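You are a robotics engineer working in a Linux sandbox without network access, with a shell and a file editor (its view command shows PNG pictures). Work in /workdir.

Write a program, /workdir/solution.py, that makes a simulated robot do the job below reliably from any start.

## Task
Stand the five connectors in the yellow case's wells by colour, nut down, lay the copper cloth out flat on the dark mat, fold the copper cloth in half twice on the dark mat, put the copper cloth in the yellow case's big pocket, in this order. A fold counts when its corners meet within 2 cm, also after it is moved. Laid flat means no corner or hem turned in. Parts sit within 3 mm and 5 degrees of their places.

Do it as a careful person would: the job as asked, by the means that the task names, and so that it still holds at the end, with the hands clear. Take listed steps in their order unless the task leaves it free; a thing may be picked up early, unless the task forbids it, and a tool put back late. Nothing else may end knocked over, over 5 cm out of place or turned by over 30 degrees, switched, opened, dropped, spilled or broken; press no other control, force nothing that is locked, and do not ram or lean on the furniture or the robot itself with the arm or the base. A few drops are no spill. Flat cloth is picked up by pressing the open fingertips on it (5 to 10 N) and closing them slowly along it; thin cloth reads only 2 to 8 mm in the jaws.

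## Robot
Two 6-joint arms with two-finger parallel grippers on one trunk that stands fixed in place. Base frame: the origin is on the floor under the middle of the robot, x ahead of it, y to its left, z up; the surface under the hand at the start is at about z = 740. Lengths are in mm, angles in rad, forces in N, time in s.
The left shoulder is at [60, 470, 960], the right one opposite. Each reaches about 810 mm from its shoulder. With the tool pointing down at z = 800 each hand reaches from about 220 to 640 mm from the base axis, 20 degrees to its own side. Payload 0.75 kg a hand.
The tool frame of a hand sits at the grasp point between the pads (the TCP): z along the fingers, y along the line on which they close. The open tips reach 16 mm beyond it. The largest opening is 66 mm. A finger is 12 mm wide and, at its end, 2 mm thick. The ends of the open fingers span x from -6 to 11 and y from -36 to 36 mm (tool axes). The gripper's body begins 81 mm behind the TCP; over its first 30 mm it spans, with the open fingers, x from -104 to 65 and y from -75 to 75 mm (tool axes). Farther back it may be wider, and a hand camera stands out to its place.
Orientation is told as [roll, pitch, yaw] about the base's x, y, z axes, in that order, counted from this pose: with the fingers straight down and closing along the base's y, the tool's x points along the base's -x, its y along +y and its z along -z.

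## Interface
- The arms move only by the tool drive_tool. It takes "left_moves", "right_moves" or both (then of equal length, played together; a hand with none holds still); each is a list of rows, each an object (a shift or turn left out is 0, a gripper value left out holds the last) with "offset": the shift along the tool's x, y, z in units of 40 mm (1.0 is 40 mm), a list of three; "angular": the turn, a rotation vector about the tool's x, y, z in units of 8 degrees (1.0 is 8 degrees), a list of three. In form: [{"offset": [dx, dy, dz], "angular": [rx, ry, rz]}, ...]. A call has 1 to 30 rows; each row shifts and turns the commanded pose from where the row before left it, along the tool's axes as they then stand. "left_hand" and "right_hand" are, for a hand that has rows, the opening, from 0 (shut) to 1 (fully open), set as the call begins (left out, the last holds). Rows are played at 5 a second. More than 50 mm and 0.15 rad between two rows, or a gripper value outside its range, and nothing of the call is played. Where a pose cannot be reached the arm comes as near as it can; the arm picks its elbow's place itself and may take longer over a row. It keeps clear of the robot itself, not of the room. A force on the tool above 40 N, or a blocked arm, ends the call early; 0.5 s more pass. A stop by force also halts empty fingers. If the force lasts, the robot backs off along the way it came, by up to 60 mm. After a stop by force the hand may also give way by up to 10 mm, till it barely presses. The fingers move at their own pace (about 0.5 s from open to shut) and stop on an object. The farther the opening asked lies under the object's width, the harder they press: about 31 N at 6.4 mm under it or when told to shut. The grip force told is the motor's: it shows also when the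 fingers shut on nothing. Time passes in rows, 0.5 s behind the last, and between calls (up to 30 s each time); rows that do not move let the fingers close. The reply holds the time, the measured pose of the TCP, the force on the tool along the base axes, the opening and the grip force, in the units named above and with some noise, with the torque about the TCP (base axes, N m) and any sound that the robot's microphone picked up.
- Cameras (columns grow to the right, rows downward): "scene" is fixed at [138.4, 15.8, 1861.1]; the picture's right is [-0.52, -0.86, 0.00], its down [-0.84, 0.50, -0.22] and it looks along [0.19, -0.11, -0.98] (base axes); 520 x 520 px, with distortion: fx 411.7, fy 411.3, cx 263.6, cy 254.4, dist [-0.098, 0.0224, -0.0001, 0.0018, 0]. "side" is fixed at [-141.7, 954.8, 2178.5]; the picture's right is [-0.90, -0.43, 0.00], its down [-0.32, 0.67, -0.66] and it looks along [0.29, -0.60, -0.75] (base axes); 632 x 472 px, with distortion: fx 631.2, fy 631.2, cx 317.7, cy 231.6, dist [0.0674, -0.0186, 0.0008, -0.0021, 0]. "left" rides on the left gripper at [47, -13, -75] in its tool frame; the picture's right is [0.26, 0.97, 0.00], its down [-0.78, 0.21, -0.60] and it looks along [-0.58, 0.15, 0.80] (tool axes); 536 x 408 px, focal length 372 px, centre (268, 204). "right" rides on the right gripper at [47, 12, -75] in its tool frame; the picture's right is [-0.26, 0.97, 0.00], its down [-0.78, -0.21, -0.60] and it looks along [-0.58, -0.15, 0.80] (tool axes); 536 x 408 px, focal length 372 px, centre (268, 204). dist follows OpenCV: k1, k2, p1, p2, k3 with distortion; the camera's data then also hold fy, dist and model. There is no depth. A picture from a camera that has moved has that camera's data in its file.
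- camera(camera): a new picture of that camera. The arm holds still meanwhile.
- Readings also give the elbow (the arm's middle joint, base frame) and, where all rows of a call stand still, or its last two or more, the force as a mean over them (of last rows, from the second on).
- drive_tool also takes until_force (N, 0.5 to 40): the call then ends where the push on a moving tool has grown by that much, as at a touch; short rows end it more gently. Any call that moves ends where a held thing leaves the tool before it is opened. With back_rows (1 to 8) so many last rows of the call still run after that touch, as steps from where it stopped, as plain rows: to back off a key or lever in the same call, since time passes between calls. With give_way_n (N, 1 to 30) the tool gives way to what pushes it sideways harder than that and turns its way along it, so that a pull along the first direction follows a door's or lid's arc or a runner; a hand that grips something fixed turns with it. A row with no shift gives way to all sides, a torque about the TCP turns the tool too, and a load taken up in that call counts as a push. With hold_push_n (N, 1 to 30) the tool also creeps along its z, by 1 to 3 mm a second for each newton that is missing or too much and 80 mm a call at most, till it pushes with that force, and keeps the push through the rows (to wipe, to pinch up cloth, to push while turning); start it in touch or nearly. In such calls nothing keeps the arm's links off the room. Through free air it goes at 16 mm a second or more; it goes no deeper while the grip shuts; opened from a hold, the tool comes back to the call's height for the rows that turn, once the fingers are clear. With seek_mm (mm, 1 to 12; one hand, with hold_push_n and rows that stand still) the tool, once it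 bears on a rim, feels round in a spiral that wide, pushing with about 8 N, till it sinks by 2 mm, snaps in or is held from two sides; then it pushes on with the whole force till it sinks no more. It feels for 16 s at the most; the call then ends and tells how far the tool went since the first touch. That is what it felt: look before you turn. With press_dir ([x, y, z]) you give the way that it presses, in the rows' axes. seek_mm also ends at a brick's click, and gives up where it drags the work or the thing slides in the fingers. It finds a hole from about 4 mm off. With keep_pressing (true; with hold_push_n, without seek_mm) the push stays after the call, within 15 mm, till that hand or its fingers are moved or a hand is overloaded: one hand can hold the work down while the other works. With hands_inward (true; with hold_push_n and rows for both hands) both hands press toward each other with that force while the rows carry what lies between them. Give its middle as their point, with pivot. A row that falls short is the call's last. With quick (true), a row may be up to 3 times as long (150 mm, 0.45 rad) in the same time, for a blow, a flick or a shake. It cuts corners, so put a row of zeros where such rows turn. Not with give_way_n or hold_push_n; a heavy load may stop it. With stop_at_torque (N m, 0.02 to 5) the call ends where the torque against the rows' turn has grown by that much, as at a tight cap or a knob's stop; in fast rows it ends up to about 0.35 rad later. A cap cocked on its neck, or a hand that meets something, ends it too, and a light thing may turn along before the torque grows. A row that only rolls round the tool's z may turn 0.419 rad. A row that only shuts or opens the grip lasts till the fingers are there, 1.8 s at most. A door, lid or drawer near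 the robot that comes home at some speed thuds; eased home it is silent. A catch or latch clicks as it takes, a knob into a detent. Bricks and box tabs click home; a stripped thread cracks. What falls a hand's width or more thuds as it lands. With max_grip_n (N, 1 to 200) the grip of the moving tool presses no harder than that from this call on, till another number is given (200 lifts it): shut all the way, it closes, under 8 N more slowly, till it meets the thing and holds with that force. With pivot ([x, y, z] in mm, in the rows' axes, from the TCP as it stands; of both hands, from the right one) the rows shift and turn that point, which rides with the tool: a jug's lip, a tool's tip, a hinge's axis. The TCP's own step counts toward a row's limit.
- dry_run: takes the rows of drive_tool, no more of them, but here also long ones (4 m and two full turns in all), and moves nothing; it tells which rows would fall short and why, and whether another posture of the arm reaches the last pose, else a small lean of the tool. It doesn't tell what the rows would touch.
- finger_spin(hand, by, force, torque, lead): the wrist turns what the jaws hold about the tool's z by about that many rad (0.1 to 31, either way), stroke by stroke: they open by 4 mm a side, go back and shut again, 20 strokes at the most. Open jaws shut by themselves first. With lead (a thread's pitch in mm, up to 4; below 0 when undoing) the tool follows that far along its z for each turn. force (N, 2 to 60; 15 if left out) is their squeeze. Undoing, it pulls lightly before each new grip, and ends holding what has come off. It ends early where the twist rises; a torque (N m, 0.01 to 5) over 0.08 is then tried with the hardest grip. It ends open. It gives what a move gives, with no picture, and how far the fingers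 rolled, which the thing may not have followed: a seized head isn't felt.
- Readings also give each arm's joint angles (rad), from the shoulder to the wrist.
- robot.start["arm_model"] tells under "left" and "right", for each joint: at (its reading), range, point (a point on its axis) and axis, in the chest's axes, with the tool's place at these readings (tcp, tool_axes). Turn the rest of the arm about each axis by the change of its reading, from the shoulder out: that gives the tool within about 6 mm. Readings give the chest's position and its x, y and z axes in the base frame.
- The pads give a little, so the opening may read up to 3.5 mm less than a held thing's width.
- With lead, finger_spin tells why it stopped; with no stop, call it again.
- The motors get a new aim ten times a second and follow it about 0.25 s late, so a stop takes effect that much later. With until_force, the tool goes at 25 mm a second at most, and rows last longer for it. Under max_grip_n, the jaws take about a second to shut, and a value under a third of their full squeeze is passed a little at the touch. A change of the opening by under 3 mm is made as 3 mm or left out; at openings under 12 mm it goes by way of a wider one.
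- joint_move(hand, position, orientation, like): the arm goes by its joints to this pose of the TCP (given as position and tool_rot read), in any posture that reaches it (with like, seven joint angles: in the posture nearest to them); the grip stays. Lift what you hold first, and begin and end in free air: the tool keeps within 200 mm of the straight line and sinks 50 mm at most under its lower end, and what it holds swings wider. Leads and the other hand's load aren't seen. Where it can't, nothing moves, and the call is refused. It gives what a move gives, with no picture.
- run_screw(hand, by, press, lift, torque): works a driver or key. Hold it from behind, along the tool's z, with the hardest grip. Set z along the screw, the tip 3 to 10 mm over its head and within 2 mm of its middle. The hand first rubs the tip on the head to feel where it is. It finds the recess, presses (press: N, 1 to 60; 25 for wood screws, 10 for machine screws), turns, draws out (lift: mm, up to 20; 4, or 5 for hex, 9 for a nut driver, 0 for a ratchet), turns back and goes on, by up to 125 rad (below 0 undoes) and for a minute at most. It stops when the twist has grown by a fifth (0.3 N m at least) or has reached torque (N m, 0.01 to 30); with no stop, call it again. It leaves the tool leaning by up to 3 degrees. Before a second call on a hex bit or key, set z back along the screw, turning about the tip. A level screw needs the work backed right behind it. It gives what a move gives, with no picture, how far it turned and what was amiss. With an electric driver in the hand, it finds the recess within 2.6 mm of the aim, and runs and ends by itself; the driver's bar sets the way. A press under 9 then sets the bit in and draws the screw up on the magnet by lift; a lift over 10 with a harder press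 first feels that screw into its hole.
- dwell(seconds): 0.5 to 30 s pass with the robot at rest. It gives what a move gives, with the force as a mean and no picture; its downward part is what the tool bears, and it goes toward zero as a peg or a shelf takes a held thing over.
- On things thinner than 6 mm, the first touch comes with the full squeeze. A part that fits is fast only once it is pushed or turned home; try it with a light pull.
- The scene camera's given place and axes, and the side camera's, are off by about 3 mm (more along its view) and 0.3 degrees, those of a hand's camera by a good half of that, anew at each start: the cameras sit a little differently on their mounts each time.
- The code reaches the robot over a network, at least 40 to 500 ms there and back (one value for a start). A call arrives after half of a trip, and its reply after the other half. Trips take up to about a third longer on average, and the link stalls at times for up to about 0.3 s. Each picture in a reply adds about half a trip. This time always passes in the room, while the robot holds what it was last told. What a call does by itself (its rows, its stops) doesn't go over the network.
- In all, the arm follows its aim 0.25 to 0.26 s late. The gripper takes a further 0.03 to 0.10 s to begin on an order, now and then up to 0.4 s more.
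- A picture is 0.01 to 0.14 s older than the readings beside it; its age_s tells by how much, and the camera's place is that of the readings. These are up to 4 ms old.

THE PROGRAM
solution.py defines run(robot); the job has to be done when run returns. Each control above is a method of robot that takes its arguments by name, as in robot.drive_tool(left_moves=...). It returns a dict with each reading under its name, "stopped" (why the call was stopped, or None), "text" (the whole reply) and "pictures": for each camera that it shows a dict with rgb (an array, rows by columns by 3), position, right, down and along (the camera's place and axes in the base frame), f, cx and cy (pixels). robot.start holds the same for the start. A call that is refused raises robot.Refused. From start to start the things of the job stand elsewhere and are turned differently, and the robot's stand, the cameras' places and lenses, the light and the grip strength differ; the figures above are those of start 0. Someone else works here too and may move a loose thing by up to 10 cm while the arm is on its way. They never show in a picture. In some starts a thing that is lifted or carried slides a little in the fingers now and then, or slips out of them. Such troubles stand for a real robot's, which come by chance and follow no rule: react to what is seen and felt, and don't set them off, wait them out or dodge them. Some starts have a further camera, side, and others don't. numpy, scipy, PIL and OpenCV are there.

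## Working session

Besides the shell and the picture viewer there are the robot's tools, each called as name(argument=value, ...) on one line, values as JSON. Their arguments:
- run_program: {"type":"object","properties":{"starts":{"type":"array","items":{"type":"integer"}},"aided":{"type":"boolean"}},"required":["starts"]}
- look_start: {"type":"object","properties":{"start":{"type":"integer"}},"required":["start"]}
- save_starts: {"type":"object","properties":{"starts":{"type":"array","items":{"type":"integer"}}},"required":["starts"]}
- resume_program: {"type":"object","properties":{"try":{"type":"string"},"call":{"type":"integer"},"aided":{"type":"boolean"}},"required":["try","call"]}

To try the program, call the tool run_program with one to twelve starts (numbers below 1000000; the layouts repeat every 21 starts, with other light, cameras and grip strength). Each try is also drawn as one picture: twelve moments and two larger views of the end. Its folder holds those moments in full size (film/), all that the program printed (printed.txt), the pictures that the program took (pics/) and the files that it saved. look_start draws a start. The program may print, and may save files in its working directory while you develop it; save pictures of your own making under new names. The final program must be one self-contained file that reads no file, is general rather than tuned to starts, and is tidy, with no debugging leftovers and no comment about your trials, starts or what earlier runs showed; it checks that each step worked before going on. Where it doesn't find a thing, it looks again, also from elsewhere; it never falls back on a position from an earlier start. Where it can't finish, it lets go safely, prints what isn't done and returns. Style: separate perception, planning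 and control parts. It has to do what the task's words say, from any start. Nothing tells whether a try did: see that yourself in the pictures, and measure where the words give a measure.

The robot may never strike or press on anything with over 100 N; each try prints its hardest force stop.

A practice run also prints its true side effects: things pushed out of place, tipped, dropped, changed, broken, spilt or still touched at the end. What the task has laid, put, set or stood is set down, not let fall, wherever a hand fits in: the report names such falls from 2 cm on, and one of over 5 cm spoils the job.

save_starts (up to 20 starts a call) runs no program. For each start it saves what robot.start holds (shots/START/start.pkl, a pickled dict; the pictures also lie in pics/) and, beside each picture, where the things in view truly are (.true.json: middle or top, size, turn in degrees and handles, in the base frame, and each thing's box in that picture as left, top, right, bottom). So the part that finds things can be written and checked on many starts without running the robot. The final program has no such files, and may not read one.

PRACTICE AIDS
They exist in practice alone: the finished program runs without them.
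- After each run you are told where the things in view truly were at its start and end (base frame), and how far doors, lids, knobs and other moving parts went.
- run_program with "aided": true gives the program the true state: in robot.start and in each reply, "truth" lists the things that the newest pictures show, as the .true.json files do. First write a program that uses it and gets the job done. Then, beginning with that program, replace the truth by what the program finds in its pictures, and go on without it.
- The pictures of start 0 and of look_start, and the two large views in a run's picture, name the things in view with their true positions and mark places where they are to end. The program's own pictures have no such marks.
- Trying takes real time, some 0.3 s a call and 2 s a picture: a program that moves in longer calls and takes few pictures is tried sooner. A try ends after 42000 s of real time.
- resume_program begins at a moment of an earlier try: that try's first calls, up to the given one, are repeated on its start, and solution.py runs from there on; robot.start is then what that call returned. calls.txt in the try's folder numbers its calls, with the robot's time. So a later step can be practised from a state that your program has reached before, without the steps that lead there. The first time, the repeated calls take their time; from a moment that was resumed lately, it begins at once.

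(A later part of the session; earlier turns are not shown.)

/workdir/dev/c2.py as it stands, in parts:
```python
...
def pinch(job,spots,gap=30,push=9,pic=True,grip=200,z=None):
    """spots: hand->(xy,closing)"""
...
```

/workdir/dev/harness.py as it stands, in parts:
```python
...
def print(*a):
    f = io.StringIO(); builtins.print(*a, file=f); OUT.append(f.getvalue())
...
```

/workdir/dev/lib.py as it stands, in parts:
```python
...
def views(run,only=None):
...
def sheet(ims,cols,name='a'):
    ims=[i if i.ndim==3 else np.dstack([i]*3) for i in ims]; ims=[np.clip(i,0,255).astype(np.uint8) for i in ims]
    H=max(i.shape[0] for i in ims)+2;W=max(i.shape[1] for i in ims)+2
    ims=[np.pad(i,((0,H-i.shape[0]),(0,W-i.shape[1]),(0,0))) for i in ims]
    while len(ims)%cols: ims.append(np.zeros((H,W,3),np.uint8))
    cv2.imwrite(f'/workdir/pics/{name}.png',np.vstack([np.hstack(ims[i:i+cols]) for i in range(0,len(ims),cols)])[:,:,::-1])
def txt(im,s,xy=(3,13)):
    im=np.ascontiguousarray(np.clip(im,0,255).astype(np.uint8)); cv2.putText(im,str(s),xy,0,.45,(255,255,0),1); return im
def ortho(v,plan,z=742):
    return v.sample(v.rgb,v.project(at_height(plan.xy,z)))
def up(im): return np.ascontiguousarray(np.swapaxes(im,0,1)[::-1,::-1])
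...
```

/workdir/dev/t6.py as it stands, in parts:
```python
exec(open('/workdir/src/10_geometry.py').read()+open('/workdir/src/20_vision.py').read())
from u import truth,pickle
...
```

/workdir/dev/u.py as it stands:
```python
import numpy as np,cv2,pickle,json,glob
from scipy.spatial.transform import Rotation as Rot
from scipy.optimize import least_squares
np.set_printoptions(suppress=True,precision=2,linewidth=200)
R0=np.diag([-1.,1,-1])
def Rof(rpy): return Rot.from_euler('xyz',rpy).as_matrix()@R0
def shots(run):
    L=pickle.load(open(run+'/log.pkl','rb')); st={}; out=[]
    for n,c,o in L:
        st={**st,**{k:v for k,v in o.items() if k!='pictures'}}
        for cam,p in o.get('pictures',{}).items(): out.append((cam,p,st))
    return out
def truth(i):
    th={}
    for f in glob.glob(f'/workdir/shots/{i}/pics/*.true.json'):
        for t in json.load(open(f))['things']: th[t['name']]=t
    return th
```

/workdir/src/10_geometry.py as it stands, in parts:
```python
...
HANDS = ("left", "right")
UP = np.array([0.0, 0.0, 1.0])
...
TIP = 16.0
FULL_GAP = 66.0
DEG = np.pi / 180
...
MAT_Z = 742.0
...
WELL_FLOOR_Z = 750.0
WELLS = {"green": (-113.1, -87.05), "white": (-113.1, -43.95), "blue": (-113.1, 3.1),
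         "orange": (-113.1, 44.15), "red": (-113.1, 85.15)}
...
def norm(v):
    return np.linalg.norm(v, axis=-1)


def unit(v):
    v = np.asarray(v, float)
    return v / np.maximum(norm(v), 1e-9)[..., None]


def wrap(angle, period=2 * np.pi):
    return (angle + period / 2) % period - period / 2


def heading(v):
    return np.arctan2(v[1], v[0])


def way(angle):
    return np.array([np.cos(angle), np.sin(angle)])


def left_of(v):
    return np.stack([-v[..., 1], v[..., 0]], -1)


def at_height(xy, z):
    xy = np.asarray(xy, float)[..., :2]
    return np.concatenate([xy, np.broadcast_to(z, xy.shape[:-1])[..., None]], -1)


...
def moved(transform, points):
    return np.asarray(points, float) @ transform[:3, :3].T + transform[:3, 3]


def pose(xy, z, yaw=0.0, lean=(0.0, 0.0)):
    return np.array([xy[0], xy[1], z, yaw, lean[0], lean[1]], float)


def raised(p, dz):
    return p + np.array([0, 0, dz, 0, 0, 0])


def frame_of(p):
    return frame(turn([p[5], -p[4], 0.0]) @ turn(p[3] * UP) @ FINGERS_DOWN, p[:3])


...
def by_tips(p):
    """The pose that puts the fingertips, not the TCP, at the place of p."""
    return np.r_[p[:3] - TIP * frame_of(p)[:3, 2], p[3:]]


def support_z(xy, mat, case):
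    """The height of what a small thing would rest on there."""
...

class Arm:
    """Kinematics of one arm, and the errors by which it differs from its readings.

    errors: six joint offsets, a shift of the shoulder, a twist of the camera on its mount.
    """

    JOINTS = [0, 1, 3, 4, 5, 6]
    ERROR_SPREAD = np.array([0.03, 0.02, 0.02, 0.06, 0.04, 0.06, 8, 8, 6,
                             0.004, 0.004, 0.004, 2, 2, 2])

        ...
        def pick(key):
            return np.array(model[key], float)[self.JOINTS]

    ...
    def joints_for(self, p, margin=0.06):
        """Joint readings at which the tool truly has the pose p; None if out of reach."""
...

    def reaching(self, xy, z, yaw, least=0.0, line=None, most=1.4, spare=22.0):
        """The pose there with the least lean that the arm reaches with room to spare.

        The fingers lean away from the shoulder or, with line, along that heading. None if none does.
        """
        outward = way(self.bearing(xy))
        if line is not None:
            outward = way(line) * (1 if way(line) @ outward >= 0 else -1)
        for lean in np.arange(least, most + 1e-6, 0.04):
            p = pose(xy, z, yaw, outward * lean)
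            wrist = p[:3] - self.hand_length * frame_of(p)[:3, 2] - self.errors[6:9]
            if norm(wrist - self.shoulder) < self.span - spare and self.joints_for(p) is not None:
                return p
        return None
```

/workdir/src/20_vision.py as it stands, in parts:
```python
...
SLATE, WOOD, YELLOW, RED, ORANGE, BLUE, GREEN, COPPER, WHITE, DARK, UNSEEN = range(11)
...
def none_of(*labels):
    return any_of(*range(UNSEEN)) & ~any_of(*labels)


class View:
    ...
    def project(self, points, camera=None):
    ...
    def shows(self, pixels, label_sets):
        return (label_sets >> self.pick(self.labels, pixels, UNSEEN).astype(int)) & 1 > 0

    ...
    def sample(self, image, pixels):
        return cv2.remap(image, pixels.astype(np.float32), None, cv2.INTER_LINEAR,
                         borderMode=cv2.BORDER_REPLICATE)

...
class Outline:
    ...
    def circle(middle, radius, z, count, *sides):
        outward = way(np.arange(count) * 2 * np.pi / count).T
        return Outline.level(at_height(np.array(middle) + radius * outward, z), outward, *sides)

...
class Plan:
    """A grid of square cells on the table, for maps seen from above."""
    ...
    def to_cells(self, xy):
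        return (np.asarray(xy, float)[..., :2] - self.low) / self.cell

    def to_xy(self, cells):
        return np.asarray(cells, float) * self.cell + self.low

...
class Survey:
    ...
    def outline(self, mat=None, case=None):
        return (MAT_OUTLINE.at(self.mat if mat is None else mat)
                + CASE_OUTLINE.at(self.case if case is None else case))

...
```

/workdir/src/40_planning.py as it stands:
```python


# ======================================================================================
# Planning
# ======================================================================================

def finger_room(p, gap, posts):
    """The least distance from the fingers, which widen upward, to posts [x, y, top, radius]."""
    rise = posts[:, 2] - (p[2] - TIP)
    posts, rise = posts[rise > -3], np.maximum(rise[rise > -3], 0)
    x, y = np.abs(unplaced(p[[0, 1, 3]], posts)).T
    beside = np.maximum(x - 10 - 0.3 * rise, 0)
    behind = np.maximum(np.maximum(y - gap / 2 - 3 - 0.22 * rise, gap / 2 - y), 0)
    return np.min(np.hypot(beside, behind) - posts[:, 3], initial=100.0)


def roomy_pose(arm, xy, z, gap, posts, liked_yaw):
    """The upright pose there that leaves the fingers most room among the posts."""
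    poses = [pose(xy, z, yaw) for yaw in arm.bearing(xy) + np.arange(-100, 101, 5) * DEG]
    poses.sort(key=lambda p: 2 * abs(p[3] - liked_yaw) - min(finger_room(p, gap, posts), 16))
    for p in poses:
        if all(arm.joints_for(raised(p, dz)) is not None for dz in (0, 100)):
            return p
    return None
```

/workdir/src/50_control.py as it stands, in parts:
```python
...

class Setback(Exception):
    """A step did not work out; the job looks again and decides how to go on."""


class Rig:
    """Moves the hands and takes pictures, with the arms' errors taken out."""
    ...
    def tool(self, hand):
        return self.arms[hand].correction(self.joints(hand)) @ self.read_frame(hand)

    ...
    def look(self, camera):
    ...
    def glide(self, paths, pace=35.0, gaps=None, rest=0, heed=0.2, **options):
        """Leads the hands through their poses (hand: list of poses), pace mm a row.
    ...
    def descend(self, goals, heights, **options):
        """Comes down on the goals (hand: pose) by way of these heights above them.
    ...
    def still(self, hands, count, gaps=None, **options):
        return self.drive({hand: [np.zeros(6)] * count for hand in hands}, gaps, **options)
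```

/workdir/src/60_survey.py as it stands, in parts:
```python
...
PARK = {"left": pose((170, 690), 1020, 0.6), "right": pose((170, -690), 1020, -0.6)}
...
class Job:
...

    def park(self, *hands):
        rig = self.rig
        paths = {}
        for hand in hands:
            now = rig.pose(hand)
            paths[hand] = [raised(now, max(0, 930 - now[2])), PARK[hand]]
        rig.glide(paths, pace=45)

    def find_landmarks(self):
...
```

View /workdir/pics/a.png

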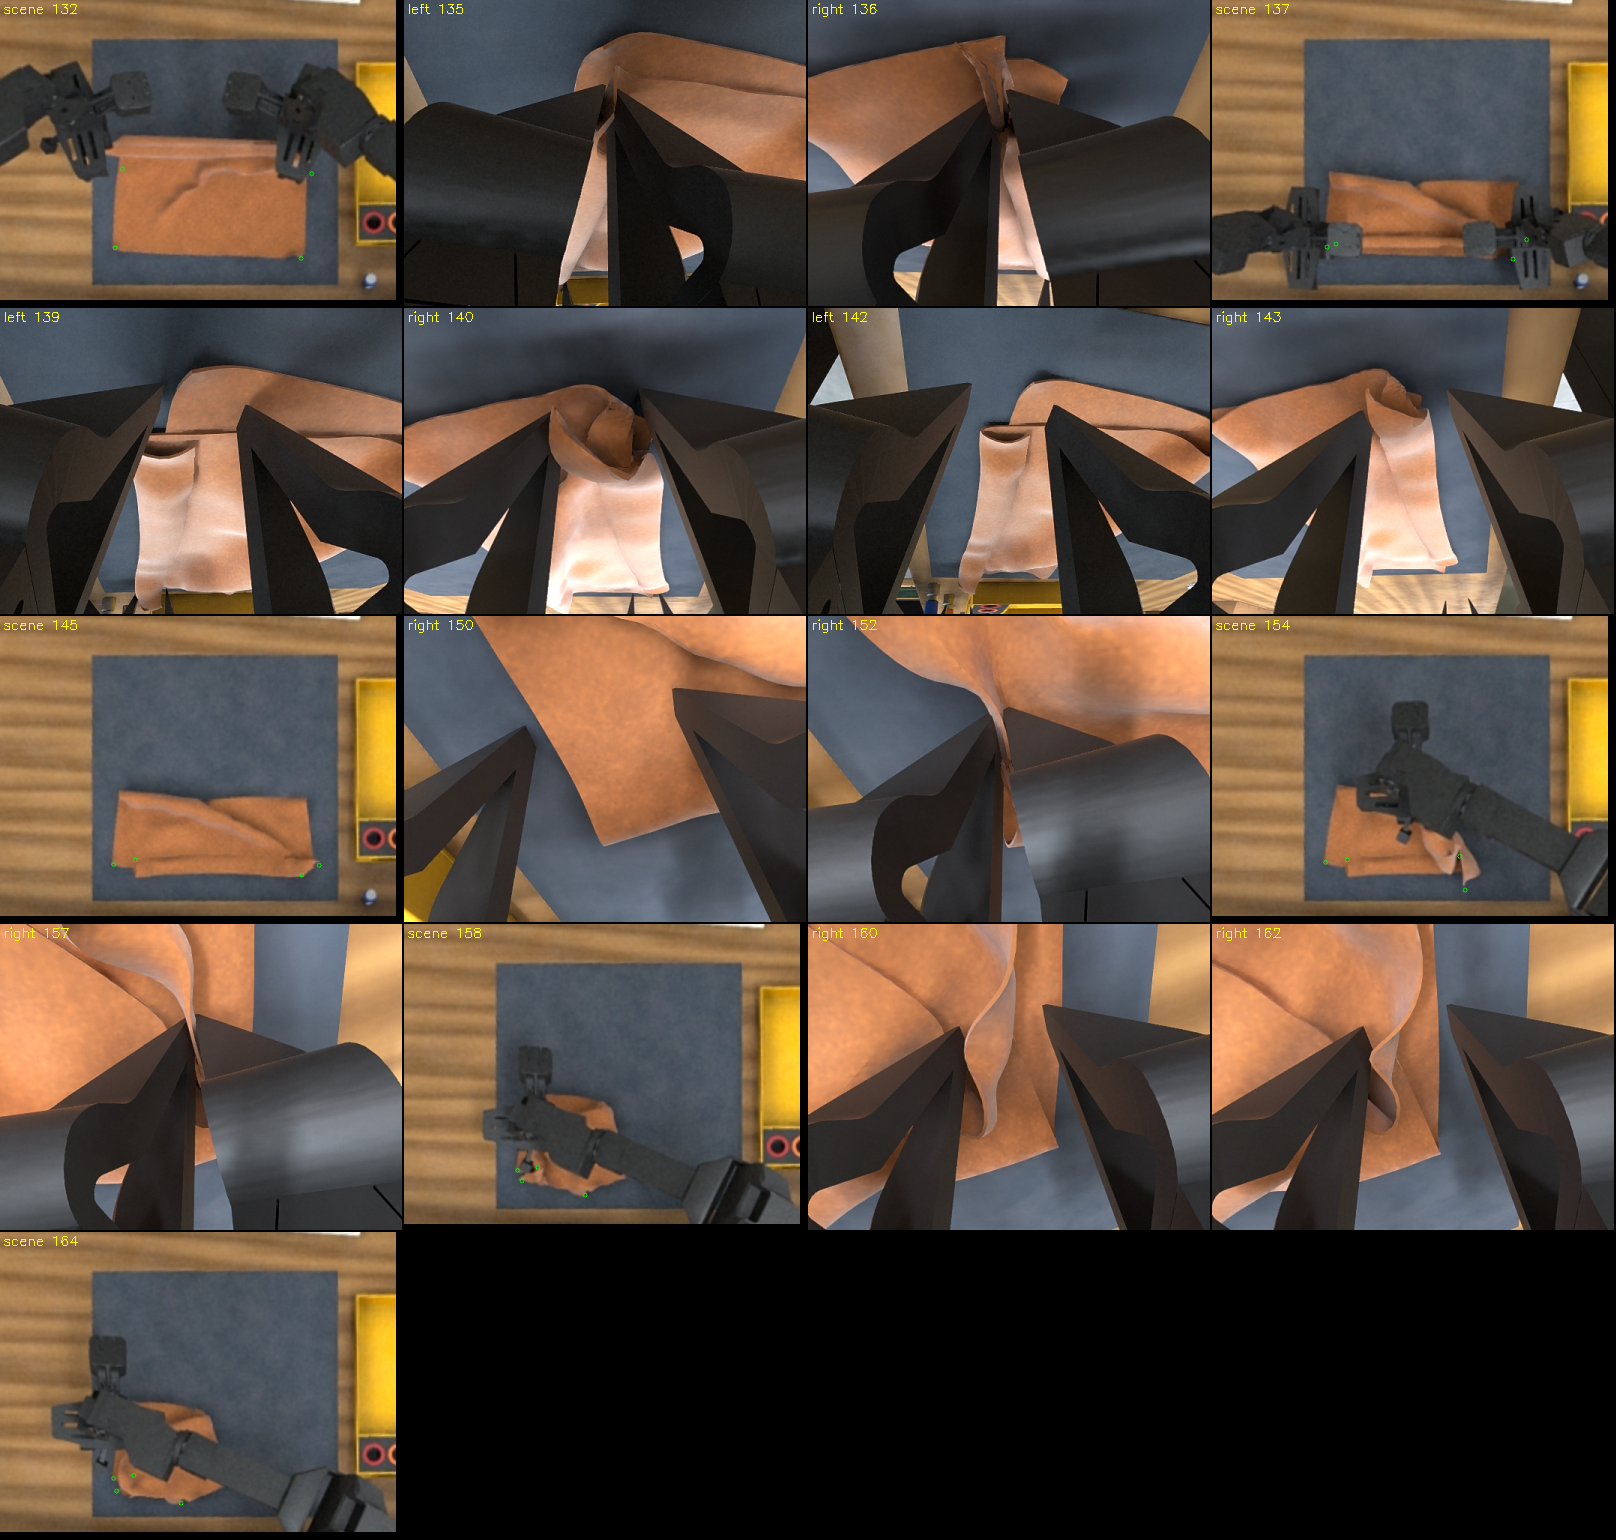

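```bash
cd /workdir/src; python3 - <<'E'
s=open('10_geometry.py').read()
a=s.index('    def reaching(')
s=s[:a]+'''    def takes(self, p):
        """Whether the arm has the pose with room to spare, and keeps off the robot's own plate."""
        fingers = frame_of(p)[:3, 2]
        wrist, tips = p[:3] - self.hand_length * fingers - self.errors[6:9], p[:3] + TIP * fingers
        return (norm(wrist - self.shoulder) < self.span - 14 and p[4] <= most_lean_ahead(tips) + 1e-6
                and self.joints_for(p) is not None)

    def reaching(self, xy, z, yaw, lean=(0.0, 0.0)):
        """A pose with the fingertips there, leaning no farther from the shoulder than it must."""
        for more in np.arange(0, 1.35, 0.03):
            leaning = lean + more * way(self.bearing(xy))
            leaning[0] = min(leaning[0], most_lean_ahead(at_height(xy, z)))
            p = by_tips(pose(xy, z, yaw, leaning))
            if self.takes(p):
                return p
        raise Setback("a place is out of reach")
'''
s=s.replace('''class Arm:
    """Kinematics''','''def most_lean_ahead(tips):
    """How far the fingers may lean along x there before the gripper nears the robot's plate."""
    return (tips[0] - 248 + 0.6 * max(0.0, tips[2] - 765)) / 103


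class Setback(Exception):
    """A step did not work out; the job looks again and decides how to go on."""


class Arm:
    """Kinematics''')
s=s.replace('''WELLS = {''','''CLOTH_SIDE = 320.0
WELLS = {''')
open('10_geometry.py','w').write(s)
s=open('50_control.py').read()
s=s.replace('''class Setback(Exception):
    """A step did not work out; the job looks again and decides how to go on."""


''','')
open('50_control.py','w').write(s)
s=open('60_survey.py').read()
open('60_survey.py','w').write(s)
E
cat > 35_cloth.py <<'E'


# ======================================================================================
# Perception: the cloth
# ======================================================================================

TABLE = Plan((150, -660), (740, 640), 1.5)


class Tip:
    """A pointed place on the cloth's outline. flaw is how far it is from a flat, square corner (mm)."""

    def __init__(self, xy, outward, angle=np.pi / 2, flaw=0.0):
        self.xy, self.outward, self.angle, self.flaw = np.asarray(xy, float), unit(outward), angle, flaw


def copper_map(view, plan, z):
    """Where the picture shows copper cloth on that plane."""
    pixels = view.project(at_height(plan.xy, z))
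    chroma = view.sample(view.chroma, pixels)
    redness = chroma[..., 0] - 0.45 * chroma[..., 1]
    seen = view.shows(pixels, none_of(DARK, RED, YELLOW))
    slate = ndimage.maximum_filter(view.labels == SLATE, 7)
    mask = seen & (redness > np.where(view.pick(slate, pixels, False), 0.14, 0.17))
    return cv2.morphologyEx(mask.astype(np.uint8), cv2.MORPH_OPEN, np.ones((3, 3)))


class Shape:
    """The cloth's outline from above, as points STEP mm apart, anticlockwise."""

    STEP = 2.0

    def __init__(self, contour):
        if cv2.contourArea(contour.astype(np.float32), True) < 0:
            contour = contour[::-1]
        contour = ndimage.gaussian_filter1d(contour, 1.2, axis=0, mode="wrap")
        closed = np.vstack([contour, contour[:1]])
        run = np.r_[0, np.cumsum(norm(np.diff(closed, axis=0)))]
        stations = np.arange(0, run[-1], self.STEP)
        self.points = np.stack([np.interp(stations, run, closed[:, k]) for k in (0, 1)], 1)
        moments = cv2.moments(self.points.astype(np.float32))
        self.share = moments["m00"] / CLOTH_SIDE ** 2
        self.middle = np.array([moments["m10"], moments["m01"]]) / moments["m00"]

    @staticmethod
    def seen_in(view):
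        """The largest patch of cloth on the table, or None."""
        contours, _ = cv2.findContours(copper_map(view, TABLE, MAT_Z + 2), cv2.RETR_EXTERNAL, cv2.CHAIN_APPROX_NONE)
        largest = max(contours, key=cv2.contourArea, default=None)
        if largest is None or cv2.contourArea(largest) * TABLE.cell ** 2 < 0.05 * CLOTH_SIDE ** 2:
            return None
        return Shape(TABLE.to_xy(largest[:, 0]))

    def stretch(self, index, first, last):
        """The points from first to last mm along the outline from a point."""
        steps = np.arange(round(first / self.STEP), round(last / self.STEP) + 1)
        return self.points[(index + steps) % len(self.points)]

    def tip_at(self, index, leg=40):
        legs = [self.stretch(index, -leg, -8)[::-1], self.stretch(index, 8, leg)]
        ways = [unit(part[-4:].mean(0) - part[:4].mean(0)) for part in legs]
        bends = [np.abs((part - part.mean(0)) @ left_of(along)).max() for part, along in zip(legs, ways)]
        angle = wrap(heading(ways[0]) - heading(ways[1]) - np.pi) + np.pi
        normals = left_of(np.array(ways))
        point = self.points[index]
        offsets = [(part.mean(0) - point) @ normal for part, normal in zip(legs, normals)]
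        blunt = norm(np.linalg.lstsq(normals, offsets, rcond=0.1)[0])
        flaw = sum(bends) + max(0.0, blunt - 3) + 20 * abs(angle - np.pi / 2)
        outward = unit(point - self.stretch(index, -24, 24).mean(0))
        return Tip(point + 2.5 * outward, outward, angle, flaw)

    def tips(self):
        """All pointed places, the most like a corner first."""
        before, after = (np.roll(self.points, k, 0) for k in (8, -8))
        bulge = ((self.points - before) * -left_of(unit(after - before))).sum(1)
        peaks = (bulge == ndimage.maximum_filter1d(bulge, 15, mode="wrap")) & (bulge > 4)
        return sorted((self.tip_at(index) for index in np.flatnonzero(peaks)), key=lambda tip: tip.flaw)

    def farthest(self, direction):
        return self.tip_at(int((self.points @ direction).argmax()))

    def ends(self):
        """The two tips that lie farthest apart."""
        apart = norm(self.points[:, None] - self.points[None])
        return [self.tip_at(index) for index in np.unravel_index(apart.argmax(), apart.shape)]

    def box(self):
        """The corners of the tightest rectangle round it, anticlockwise."""
        corners = cv2.boxPoints(cv2.minAreaRect(self.points.astype(np.float32))).astype(float)
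        return corners[np.argsort(heading((corners - corners.mean(0)).T))]

    def corners(self):
        """The tips toward the rectangle's corners."""
        box = self.box()
        return [self.farthest(unit(box[k] - box[k - 1]) + unit(box[k] - box[k - 3])) for k in range(4)]


def tip_near(view, tip, z):
    """The tip as a hand's camera shows it from close by; None if it isn't there."""
    plan = Plan(tip.xy - 45, tip.xy + 45, 0.75)
    offsets = plan.xy[copper_map(view, plan, z) > 0] - tip.xy
    along, across = offsets @ tip.outward, offsets @ left_of(tip.outward)
    near = (np.abs(across) < 16) & (along > -30)
    if near.sum() < 40:
        return None
    reach = along[near] - 0.15 * np.abs(across[near])
    offset = offsets[near][reach > reach.max() - 0.8].mean(0)
    return Tip(tip.xy + offset, tip.outward, tip.angle, tip.flaw) if norm(offset) < 20 else None
E
cat >> 40_planning.py <<'E'


def pinch_pose(arm, tip, z, depth, tilt):
    """Fingers that close on the tip's outward line, depth mm inside it, the outer one lower by tilt.

    Both fingertips have to bear, so the hand may only lean across that line. Where that is not
    enough to reach, the line is turned.
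    """
    xy = tip.xy - depth * tip.outward
    bearing = arm.bearing(xy)
    swing = wrap(heading(tip.outward) + np.pi / 2 - bearing, np.pi)
    for share in np.arange(1, -0.01, -0.05):
        yaw = bearing + share * swing
        closing = left_of(way(yaw)) * np.sign(left_of(way(yaw)) @ tip.outward)
        for lean in sorted(np.arange(-0.36, 0.63, 0.03), key=abs):
            p = by_tips(pose(xy, z, yaw, lean * way(yaw) - tilt * closing))
            if arm.takes(p) and arm.joints_for(raised(p, 55)) is not None:
                return p
    return None


def pinch_cost(arm, tip):
    """How awkward the tip is for this arm, in rad of leaning and turning."""
    p = pinch_pose(arm, tip, MAT_Z, 17, 0.0)
    if p is None:
        return np.inf
    return norm(p[4:]) + 2 * abs(way(p[3]) @ tip.outward)


def share_out(arms, tips):
    """Gives two tips to the hands. Returns how awkward that is, and which hand takes which."""
    spots = dict(zip(HANDS, sorted(tips, key=lambda tip: -tip.xy[1])))
    across = unit(spots["left"].xy - spots["right"].xy)[1]
    return sum(pinch_cost(arms[hand], spots[hand]) for hand in HANDS) + 1 - across, spots
E
cat > 80_cloth.py <<'E'


class Handling:
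    """Takes, carries and lays the cloth."""

    # Pinches, one after another till one holds: opening, depth inside the edge, push.
    PINCHES = [(46, 17, 10), (52, 20, 10), (60, 24, 13)]
    LEAST_GAP = 0.9

    def __init__(self, job):
        self.job, self.rig, self.arms = job, job.rig, job.rig.arms
        self.yaws = {}

    def shape(self):
        self.job.park(*HANDS)
        shape = Shape.seen_in(self.rig.look("scene"))
        if shape is None:
            raise Setback("the cloth is not to be seen")
        return shape

    def floor(self, xy):
        return support_z(xy, self.job.mat, self.job.case)

    def holds(self, hand):
        return self.LEAST_GAP < self.rig.gap(hand) < 20

    def tips(self, hand):
        return moved(self.rig.tool(hand), TIP * UP)

    def move(self, stations, **options):
        """Leads the hands through stations (hand: pose)."""
        stopped = self.rig.glide({hand: [station[hand] for station in stations] for hand in stations[0]}, **options)
        if stopped:
            raise Setback(stopped)

    def pinch_poses(self, spots, depth):
        poses = {hand: pinch_pose(self.arms[hand], tip, self.floor(tip.xy), depth, 1.5 * DEG)
                 for hand, tip in spots.items()}
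        if any(p is None for p in poses.values()):
            raise Setback("a corner is out of reach")
        return poses

    def hover(self, poses, gap):
        """Brings the hands to 55 mm above these poses."""
        over = {hand: self.arms[hand].reaching(p[:2], 880, p[3], p[4:]) for hand, p in poses.items()}
        near = all(norm(self.rig.pose(hand)[:2] - p[:2]) < 60 for hand, p in poses.items())
        self.move([over] * (not near) + [{hand: raised(p, 55) for hand, p in poses.items()}],
                  pace=45, gaps=dict.fromkeys(poses, gap), rest=1, max_grip_n=25)

    def take(self, spots):
        """Pinches a tip with each hand: the outer finger pushes it in, and it stands up between the pads."""
        rig, spots = self.rig, dict(spots)
        waiting = list(spots)
        for gap, depth, push in self.PINCHES:
            self.hover(self.pinch_poses({hand: spots[hand] for hand in waiting}, depth), FULL_GAP)
            for hand in waiting:
                seen = tip_near(rig.look(hand), spots[hand], self.floor(spots[hand].xy) + 2)
                print("   tip", hand, spots[hand].xy, seen and seen.xy - spots[hand].xy)
                if seen is None:
                    raise Setback("a corner is not where it was")
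                spots[hand] = seen
            poses = self.pinch_poses({hand: spots[hand] for hand in waiting}, depth)
            rig.descend(poses, [36, 22, 10], gaps=dict.fromkeys(waiting, gap))
            rig.still(waiting, 5, hold_push_n=push)
            rig.still(waiting, 5, gaps=dict.fromkeys(waiting, 0), hold_push_n=push)
            print("   pinch", [(hand, (rig.pose(hand) - poses[hand])[:3], "yaw %.0f lean %.0f" % (poses[hand][3] / DEG, norm(poses[hand][4:]) / DEG), rig.gap(hand)) for hand in waiting])
            self.yaws.update({hand: poses[hand][3] for hand in waiting})
            waiting = [hand for hand in waiting if not self.holds(hand)]
            if not waiting:
                return spots
            self.rig.glide({hand: [raised(poses[hand], 25)] for hand in waiting}, pace=15)
        raise Setback("the fingers get no hold on the cloth")

    def station(self, places, height, turns, leans=None):
        """Poses with the fingertips that high over the mat, each hand turned from its yaw at the pinch."""
        poses = {}
        for hand, xy in places.items():
            arm = self.arms[hand]
            yaw = np.clip(self.yaws[hand] + turns[hand], arm.bearing(xy) - 1.5, arm.bearing(xy) + 1.5)
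            poses[hand] = arm.reaching(xy, MAT_Z + height, yaw, leans[hand] if leans else (0.0, 0.0))
        return poses

    def lift_off(self, hands):
        return {hand: raised(self.rig.pose(hand), 30) for hand in hands}

    def let_go(self, places, turns, outwards, height=5.0, sweep=24.0):
        """Sets the held tips down, opens, and strokes them outward with the inner fingers."""
        leans = {hand: -0.3 * outward for hand, outward in outwards.items()}
        self.rig.descend(self.station(places, height, turns, leans), [8, 0])
        self.rig.still(list(places), 2, gaps=dict.fromkeys(places, 30))
        beyond = {hand: xy + sweep * outwards[hand] for hand, xy in places.items()}
        self.move([self.station(beyond, height + 1, turns, leans), self.station(beyond, 50, turns, leans)], pace=10)

    def turn_to(self, hand, tip, outward):
        """The turn that points the finger which was outside the tip along outward."""
        outer = left_of(way(self.yaws[hand]))
        outer = outer * np.sign(outer @ tip.outward)
        return wrap(heading(outward) - heading(outer))


class Spreading(Handling):
    """Lays the cloth out flat, by way of a roll with a corner at each end and a triangle."""

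    def drag_out(self, shape):
        """Hangs the cloth from one tip and draws it out: the far corner comes to lie at the other end."""
        options = [(tip.flaw + 8 * pinch_cost(self.arms[hand], tip) + 6 * (hand == "right"), hand, tip)
                   for tip in shape.tips()[:5] for hand in HANDS]
        _, hand, tip = min(options, key=lambda option: option[0])
        mat = self.job.mat[:2]
        tail, along = ((400, mat[1] + 300), (0, -1)) if hand == "left" else (mat + (130, -150), (-0.6, 0.8))
        tail, along = np.array(tail), np.array(along, float)
        tip = self.take({hand: tip})[hand]
        turns = {hand: self.turn_to(hand, tip, along)}
        self.move([self.lift_off([hand]), self.station({hand: shape.middle}, 250, {hand: turns[hand] / 2}),
                   self.station({hand: tail}, 475, turns)], pace=28, rest=4)
        print("   hung"); self.rig.look("scene"); self.rig.look("right" if hand == "left" else "left")
        self.move([self.station({hand: tail + run * along}, height, turns)
                   for run, height in ((45, 410), (230, 225), (415, 45))], pace=24)
        self.let_go({hand: tail + 455 * along}, turns, {hand: along})

    def stretch_diagonal(self, spots):
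        """Lifts two opposite corners and lays the cloth as a triangle that points to the robot."""
        spots = self.take(spots)
        outwards = {"left": np.array([0.0, 1.0]), "right": np.array([0.0, -1.0])}
        turns = {hand: self.turn_to(hand, spots[hand], outwards[hand]) for hand in HANDS}
        y = self.job.mat[1] + 45

        def places(x, half=211):
            return {hand: np.array([x, y]) + half * outwards[hand] for hand in HANDS}

        self.move([self.lift_off(HANDS), self.station(places(350, 200), 180, turns),
                   self.station(places(310), 265, turns)], pace=24, rest=4)
        print("   hung"); self.rig.look("scene")
        self.move([self.station(places(335), 200, turns), self.station(places(510), 35, turns)], pace=20)
        self.let_go(places(545), turns, outwards)

    def peel(self, apex):
        """Pushes the upper layer back from the triangle's tip, so that the lower one lies bare."""
        hand = min(HANDS, key=lambda hand: norm(apex.xy - self.arms[hand].shoulder[:2]))
        arm, start = self.arms[hand], apex.xy - 50 * apex.outward
        yaw = arm.bearing(start) + wrap(heading(apex.outward) + np.pi / 2 - arm.bearing(start), np.pi)
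        first, last = (arm.reaching(start - run * apex.outward, MAT_Z + 3, yaw, -0.3 * apex.outward) for run in (0, 55))
        self.hover({hand: first}, 0)
        self.rig.descend({hand: first}, [25, 10])
        self.rig.still([hand], 4, hold_push_n=3)
        self.rig.glide({hand: [last]}, pace=12, hold_push_n=3)
        self.rig.glide({hand: [raised(last, 60)]}, pace=20)

    def lay_by_edge(self, spots, shape):
        """Lifts two neighbouring corners and lays the cloth on the mat, drawing it toward the robot."""
        spots = self.take(spots)
        edge = spots["left"].xy - spots["right"].xy
        flips = left_of(edge) @ (shape.middle - spots["right"].xy) > 0
        outwards = {"left": unit([-1, 1]), "right": unit([-1, -1])}
        swing = wrap(np.pi / 2 - heading(edge))
        turns = {hand: swing + flips * 0.9 * side for hand, side in zip(HANDS, (-1, 1))}
        near, y = self.job.cloth_place() - (CLOTH_SIDE / 2 - 14, 0)

        def places(run, half=150):
            return {hand: np.array([near + run, y + side * half]) for hand, side in zip(HANDS, (1, -1))}

        half_way = {hand: (spots[hand].xy + xy) / 2 for hand, xy in places(200, 140).items()}
        self.move([self.lift_off(HANDS), self.station(half_way, 170, {hand: swing / 2 for hand in HANDS}),
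                   self.station(places(230, 145), 310, turns), self.station(places(315), 355, turns)], pace=25, rest=4)
        print("   hung", flips); self.rig.look("scene")
        self.move([self.station(places(280), 280, turns), self.station(places(40), 45, turns)], pace=20)
        self.let_go(places(0), turns, outwards)

    def step(self, shape):
        ends = shape.ends()
        length = norm(ends[0].xy - ends[1].xy)
        chord = left_of(unit(ends[0].xy - ends[1].xy))
        apex = max((shape.farthest(side * chord) for side in (-1, 1)), key=lambda tip: abs((tip.xy - ends[0].xy) @ chord))
        height = abs((apex.xy - ends[0].xy) @ chord)
        print("STEP share %.2f length %.0f height %.0f" % (shape.share, length, height), [(t.xy.round(), round(t.angle / DEG), round(t.flaw, 1)) for t in shape.tips()[:5]])
        if shape.share > 0.68:
            corners = shape.corners()
            options = [(share_out(self.arms, pair), pair[0].flaw + pair[1].flaw) for pair in zip(corners, corners[1:] + corners[:1])]
            (_, spots), _ = min(options, key=lambda option: 8 * option[0][0] + option[1])
            self.lay_by_edge(spots, shape)
        elif length > 380 and height > 170:
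            apex.outward = chord * np.sign((apex.xy - ends[0].xy) @ chord)
            self.peel(apex)
            shape = self.shape()
            apex = shape.farthest(apex.outward)
            options = [(share_out(self.arms, (apex, end)), end.flaw) for end in shape.ends()]
            (_, spots), _ = min(options, key=lambda option: 8 * option[0][0] + option[1])
            self.lay_by_edge(spots, shape)
        elif length > 380:
            self.stretch_diagonal(share_out(self.arms, ends)[1])
        else:
            self.drag_out(shape)

    def drop_hold(self):
        """Lowers whatever the hands still hold to the mat, and opens them."""
        for hand in HANDS:
            if self.holds(hand):
                xy = self.tips(hand)[:2]
                xy = xy + np.clip(self.job.mat[:2] - xy, -100, 100) * (self.tips(hand)[2] > 800)
                self.rig.glide({hand: [self.arms[hand].reaching(xy, MAT_Z + 30, self.rig.pose(hand)[3])]}, pace=20)
            self.rig.still([hand], 2, gaps={hand: 40})
E
python3 - <<'E'
s=open('/workdir/src/60_survey.py').read()
s=s.replace('''    def park(self, *hands):
        rig = self.rig
        paths = {}
        for hand in hands:
            now = rig.pose(hand)
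            paths[hand] = [raised(now, max(0, 930 - now[2])), PARK[hand]]
        rig.glide(paths, pace=45)
''','''    def cloth_place(self):
        """Where the middle of the flat cloth should be: on the mat, and in good reach of both hands."""
        return np.array([max(self.mat[0] - 25, 435), self.mat[1] + np.clip(-20 - self.mat[1], -25, 25)])

    def park(self, *hands):
        rig = self.rig
        paths = {}
        for hand in hands:
            now = rig.pose(hand)
            if norm(now[:3] - PARK[hand][:3]) > 40:
                clear = now if now[2] > 900 else rig.arms[hand].reaching(now[:2], 890, now[3], now[4:])
                paths[hand] = [clear, PARK[hand]]
        if paths:
            rig.glide(paths, pace=45)
''')
open('/workdir/src/60_survey.py','w').write(s)
E
cd ../dev; cat > t15.py <<'E'
from lib import *
# shapes on scene views: t15.py run-glob [cols]
ims=[]; pl=Plan((200,-330),(700,470),2.6); cols=int(sys.argv[2]); lo=int(sys.argv[3]) if len(sys.argv)>3 else 10
for r in sorted(glob.glob('/workdir/runs/'+sys.argv[1]),key=lambda r:int(r.split('start')[1])):
    r=os.path.basename(r); V=views(r,lambda d:d['call']>=lo and d['camera']=='scene' and d['poses']['left'][1]>600 and d['poses']['right'][1]<-600)
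    row=[]
    for v in V:
        im=np.clip(ortho(v,pl)*1.5,0,255).astype(np.uint8); S=Shape.seen_in(v); cell=lambda p:tuple(np.rint(pl.to_cells(p)).astype(int))
        t=[t for t in v.info['truth'] or [] if 'cloth' in t['name']]
        for c in (t[0]['own_corners'] if t else []): cv2.circle(im,cell(c),3,(0,255,0),1)
        if S:
            for k in S.tips()[:5]:
                if k.flaw<15: cv2.line(im,cell(k.xy),cell(k.xy+k.outward*(45-2.5*k.flaw)),(255,255,255),1)
        row.append(txt(up(im),'%s %d %.2f/%s'%(r.split('start')[1],v.call,S.share if S else 0,t[0]['lies_open'] if t else '')))
    ims+=row+[np.zeros((5,5,3))]*(-len(row)%cols)
sheet(ims,cols)
E
python3 t15.py '008*' 4
```

```text
(no output)
```

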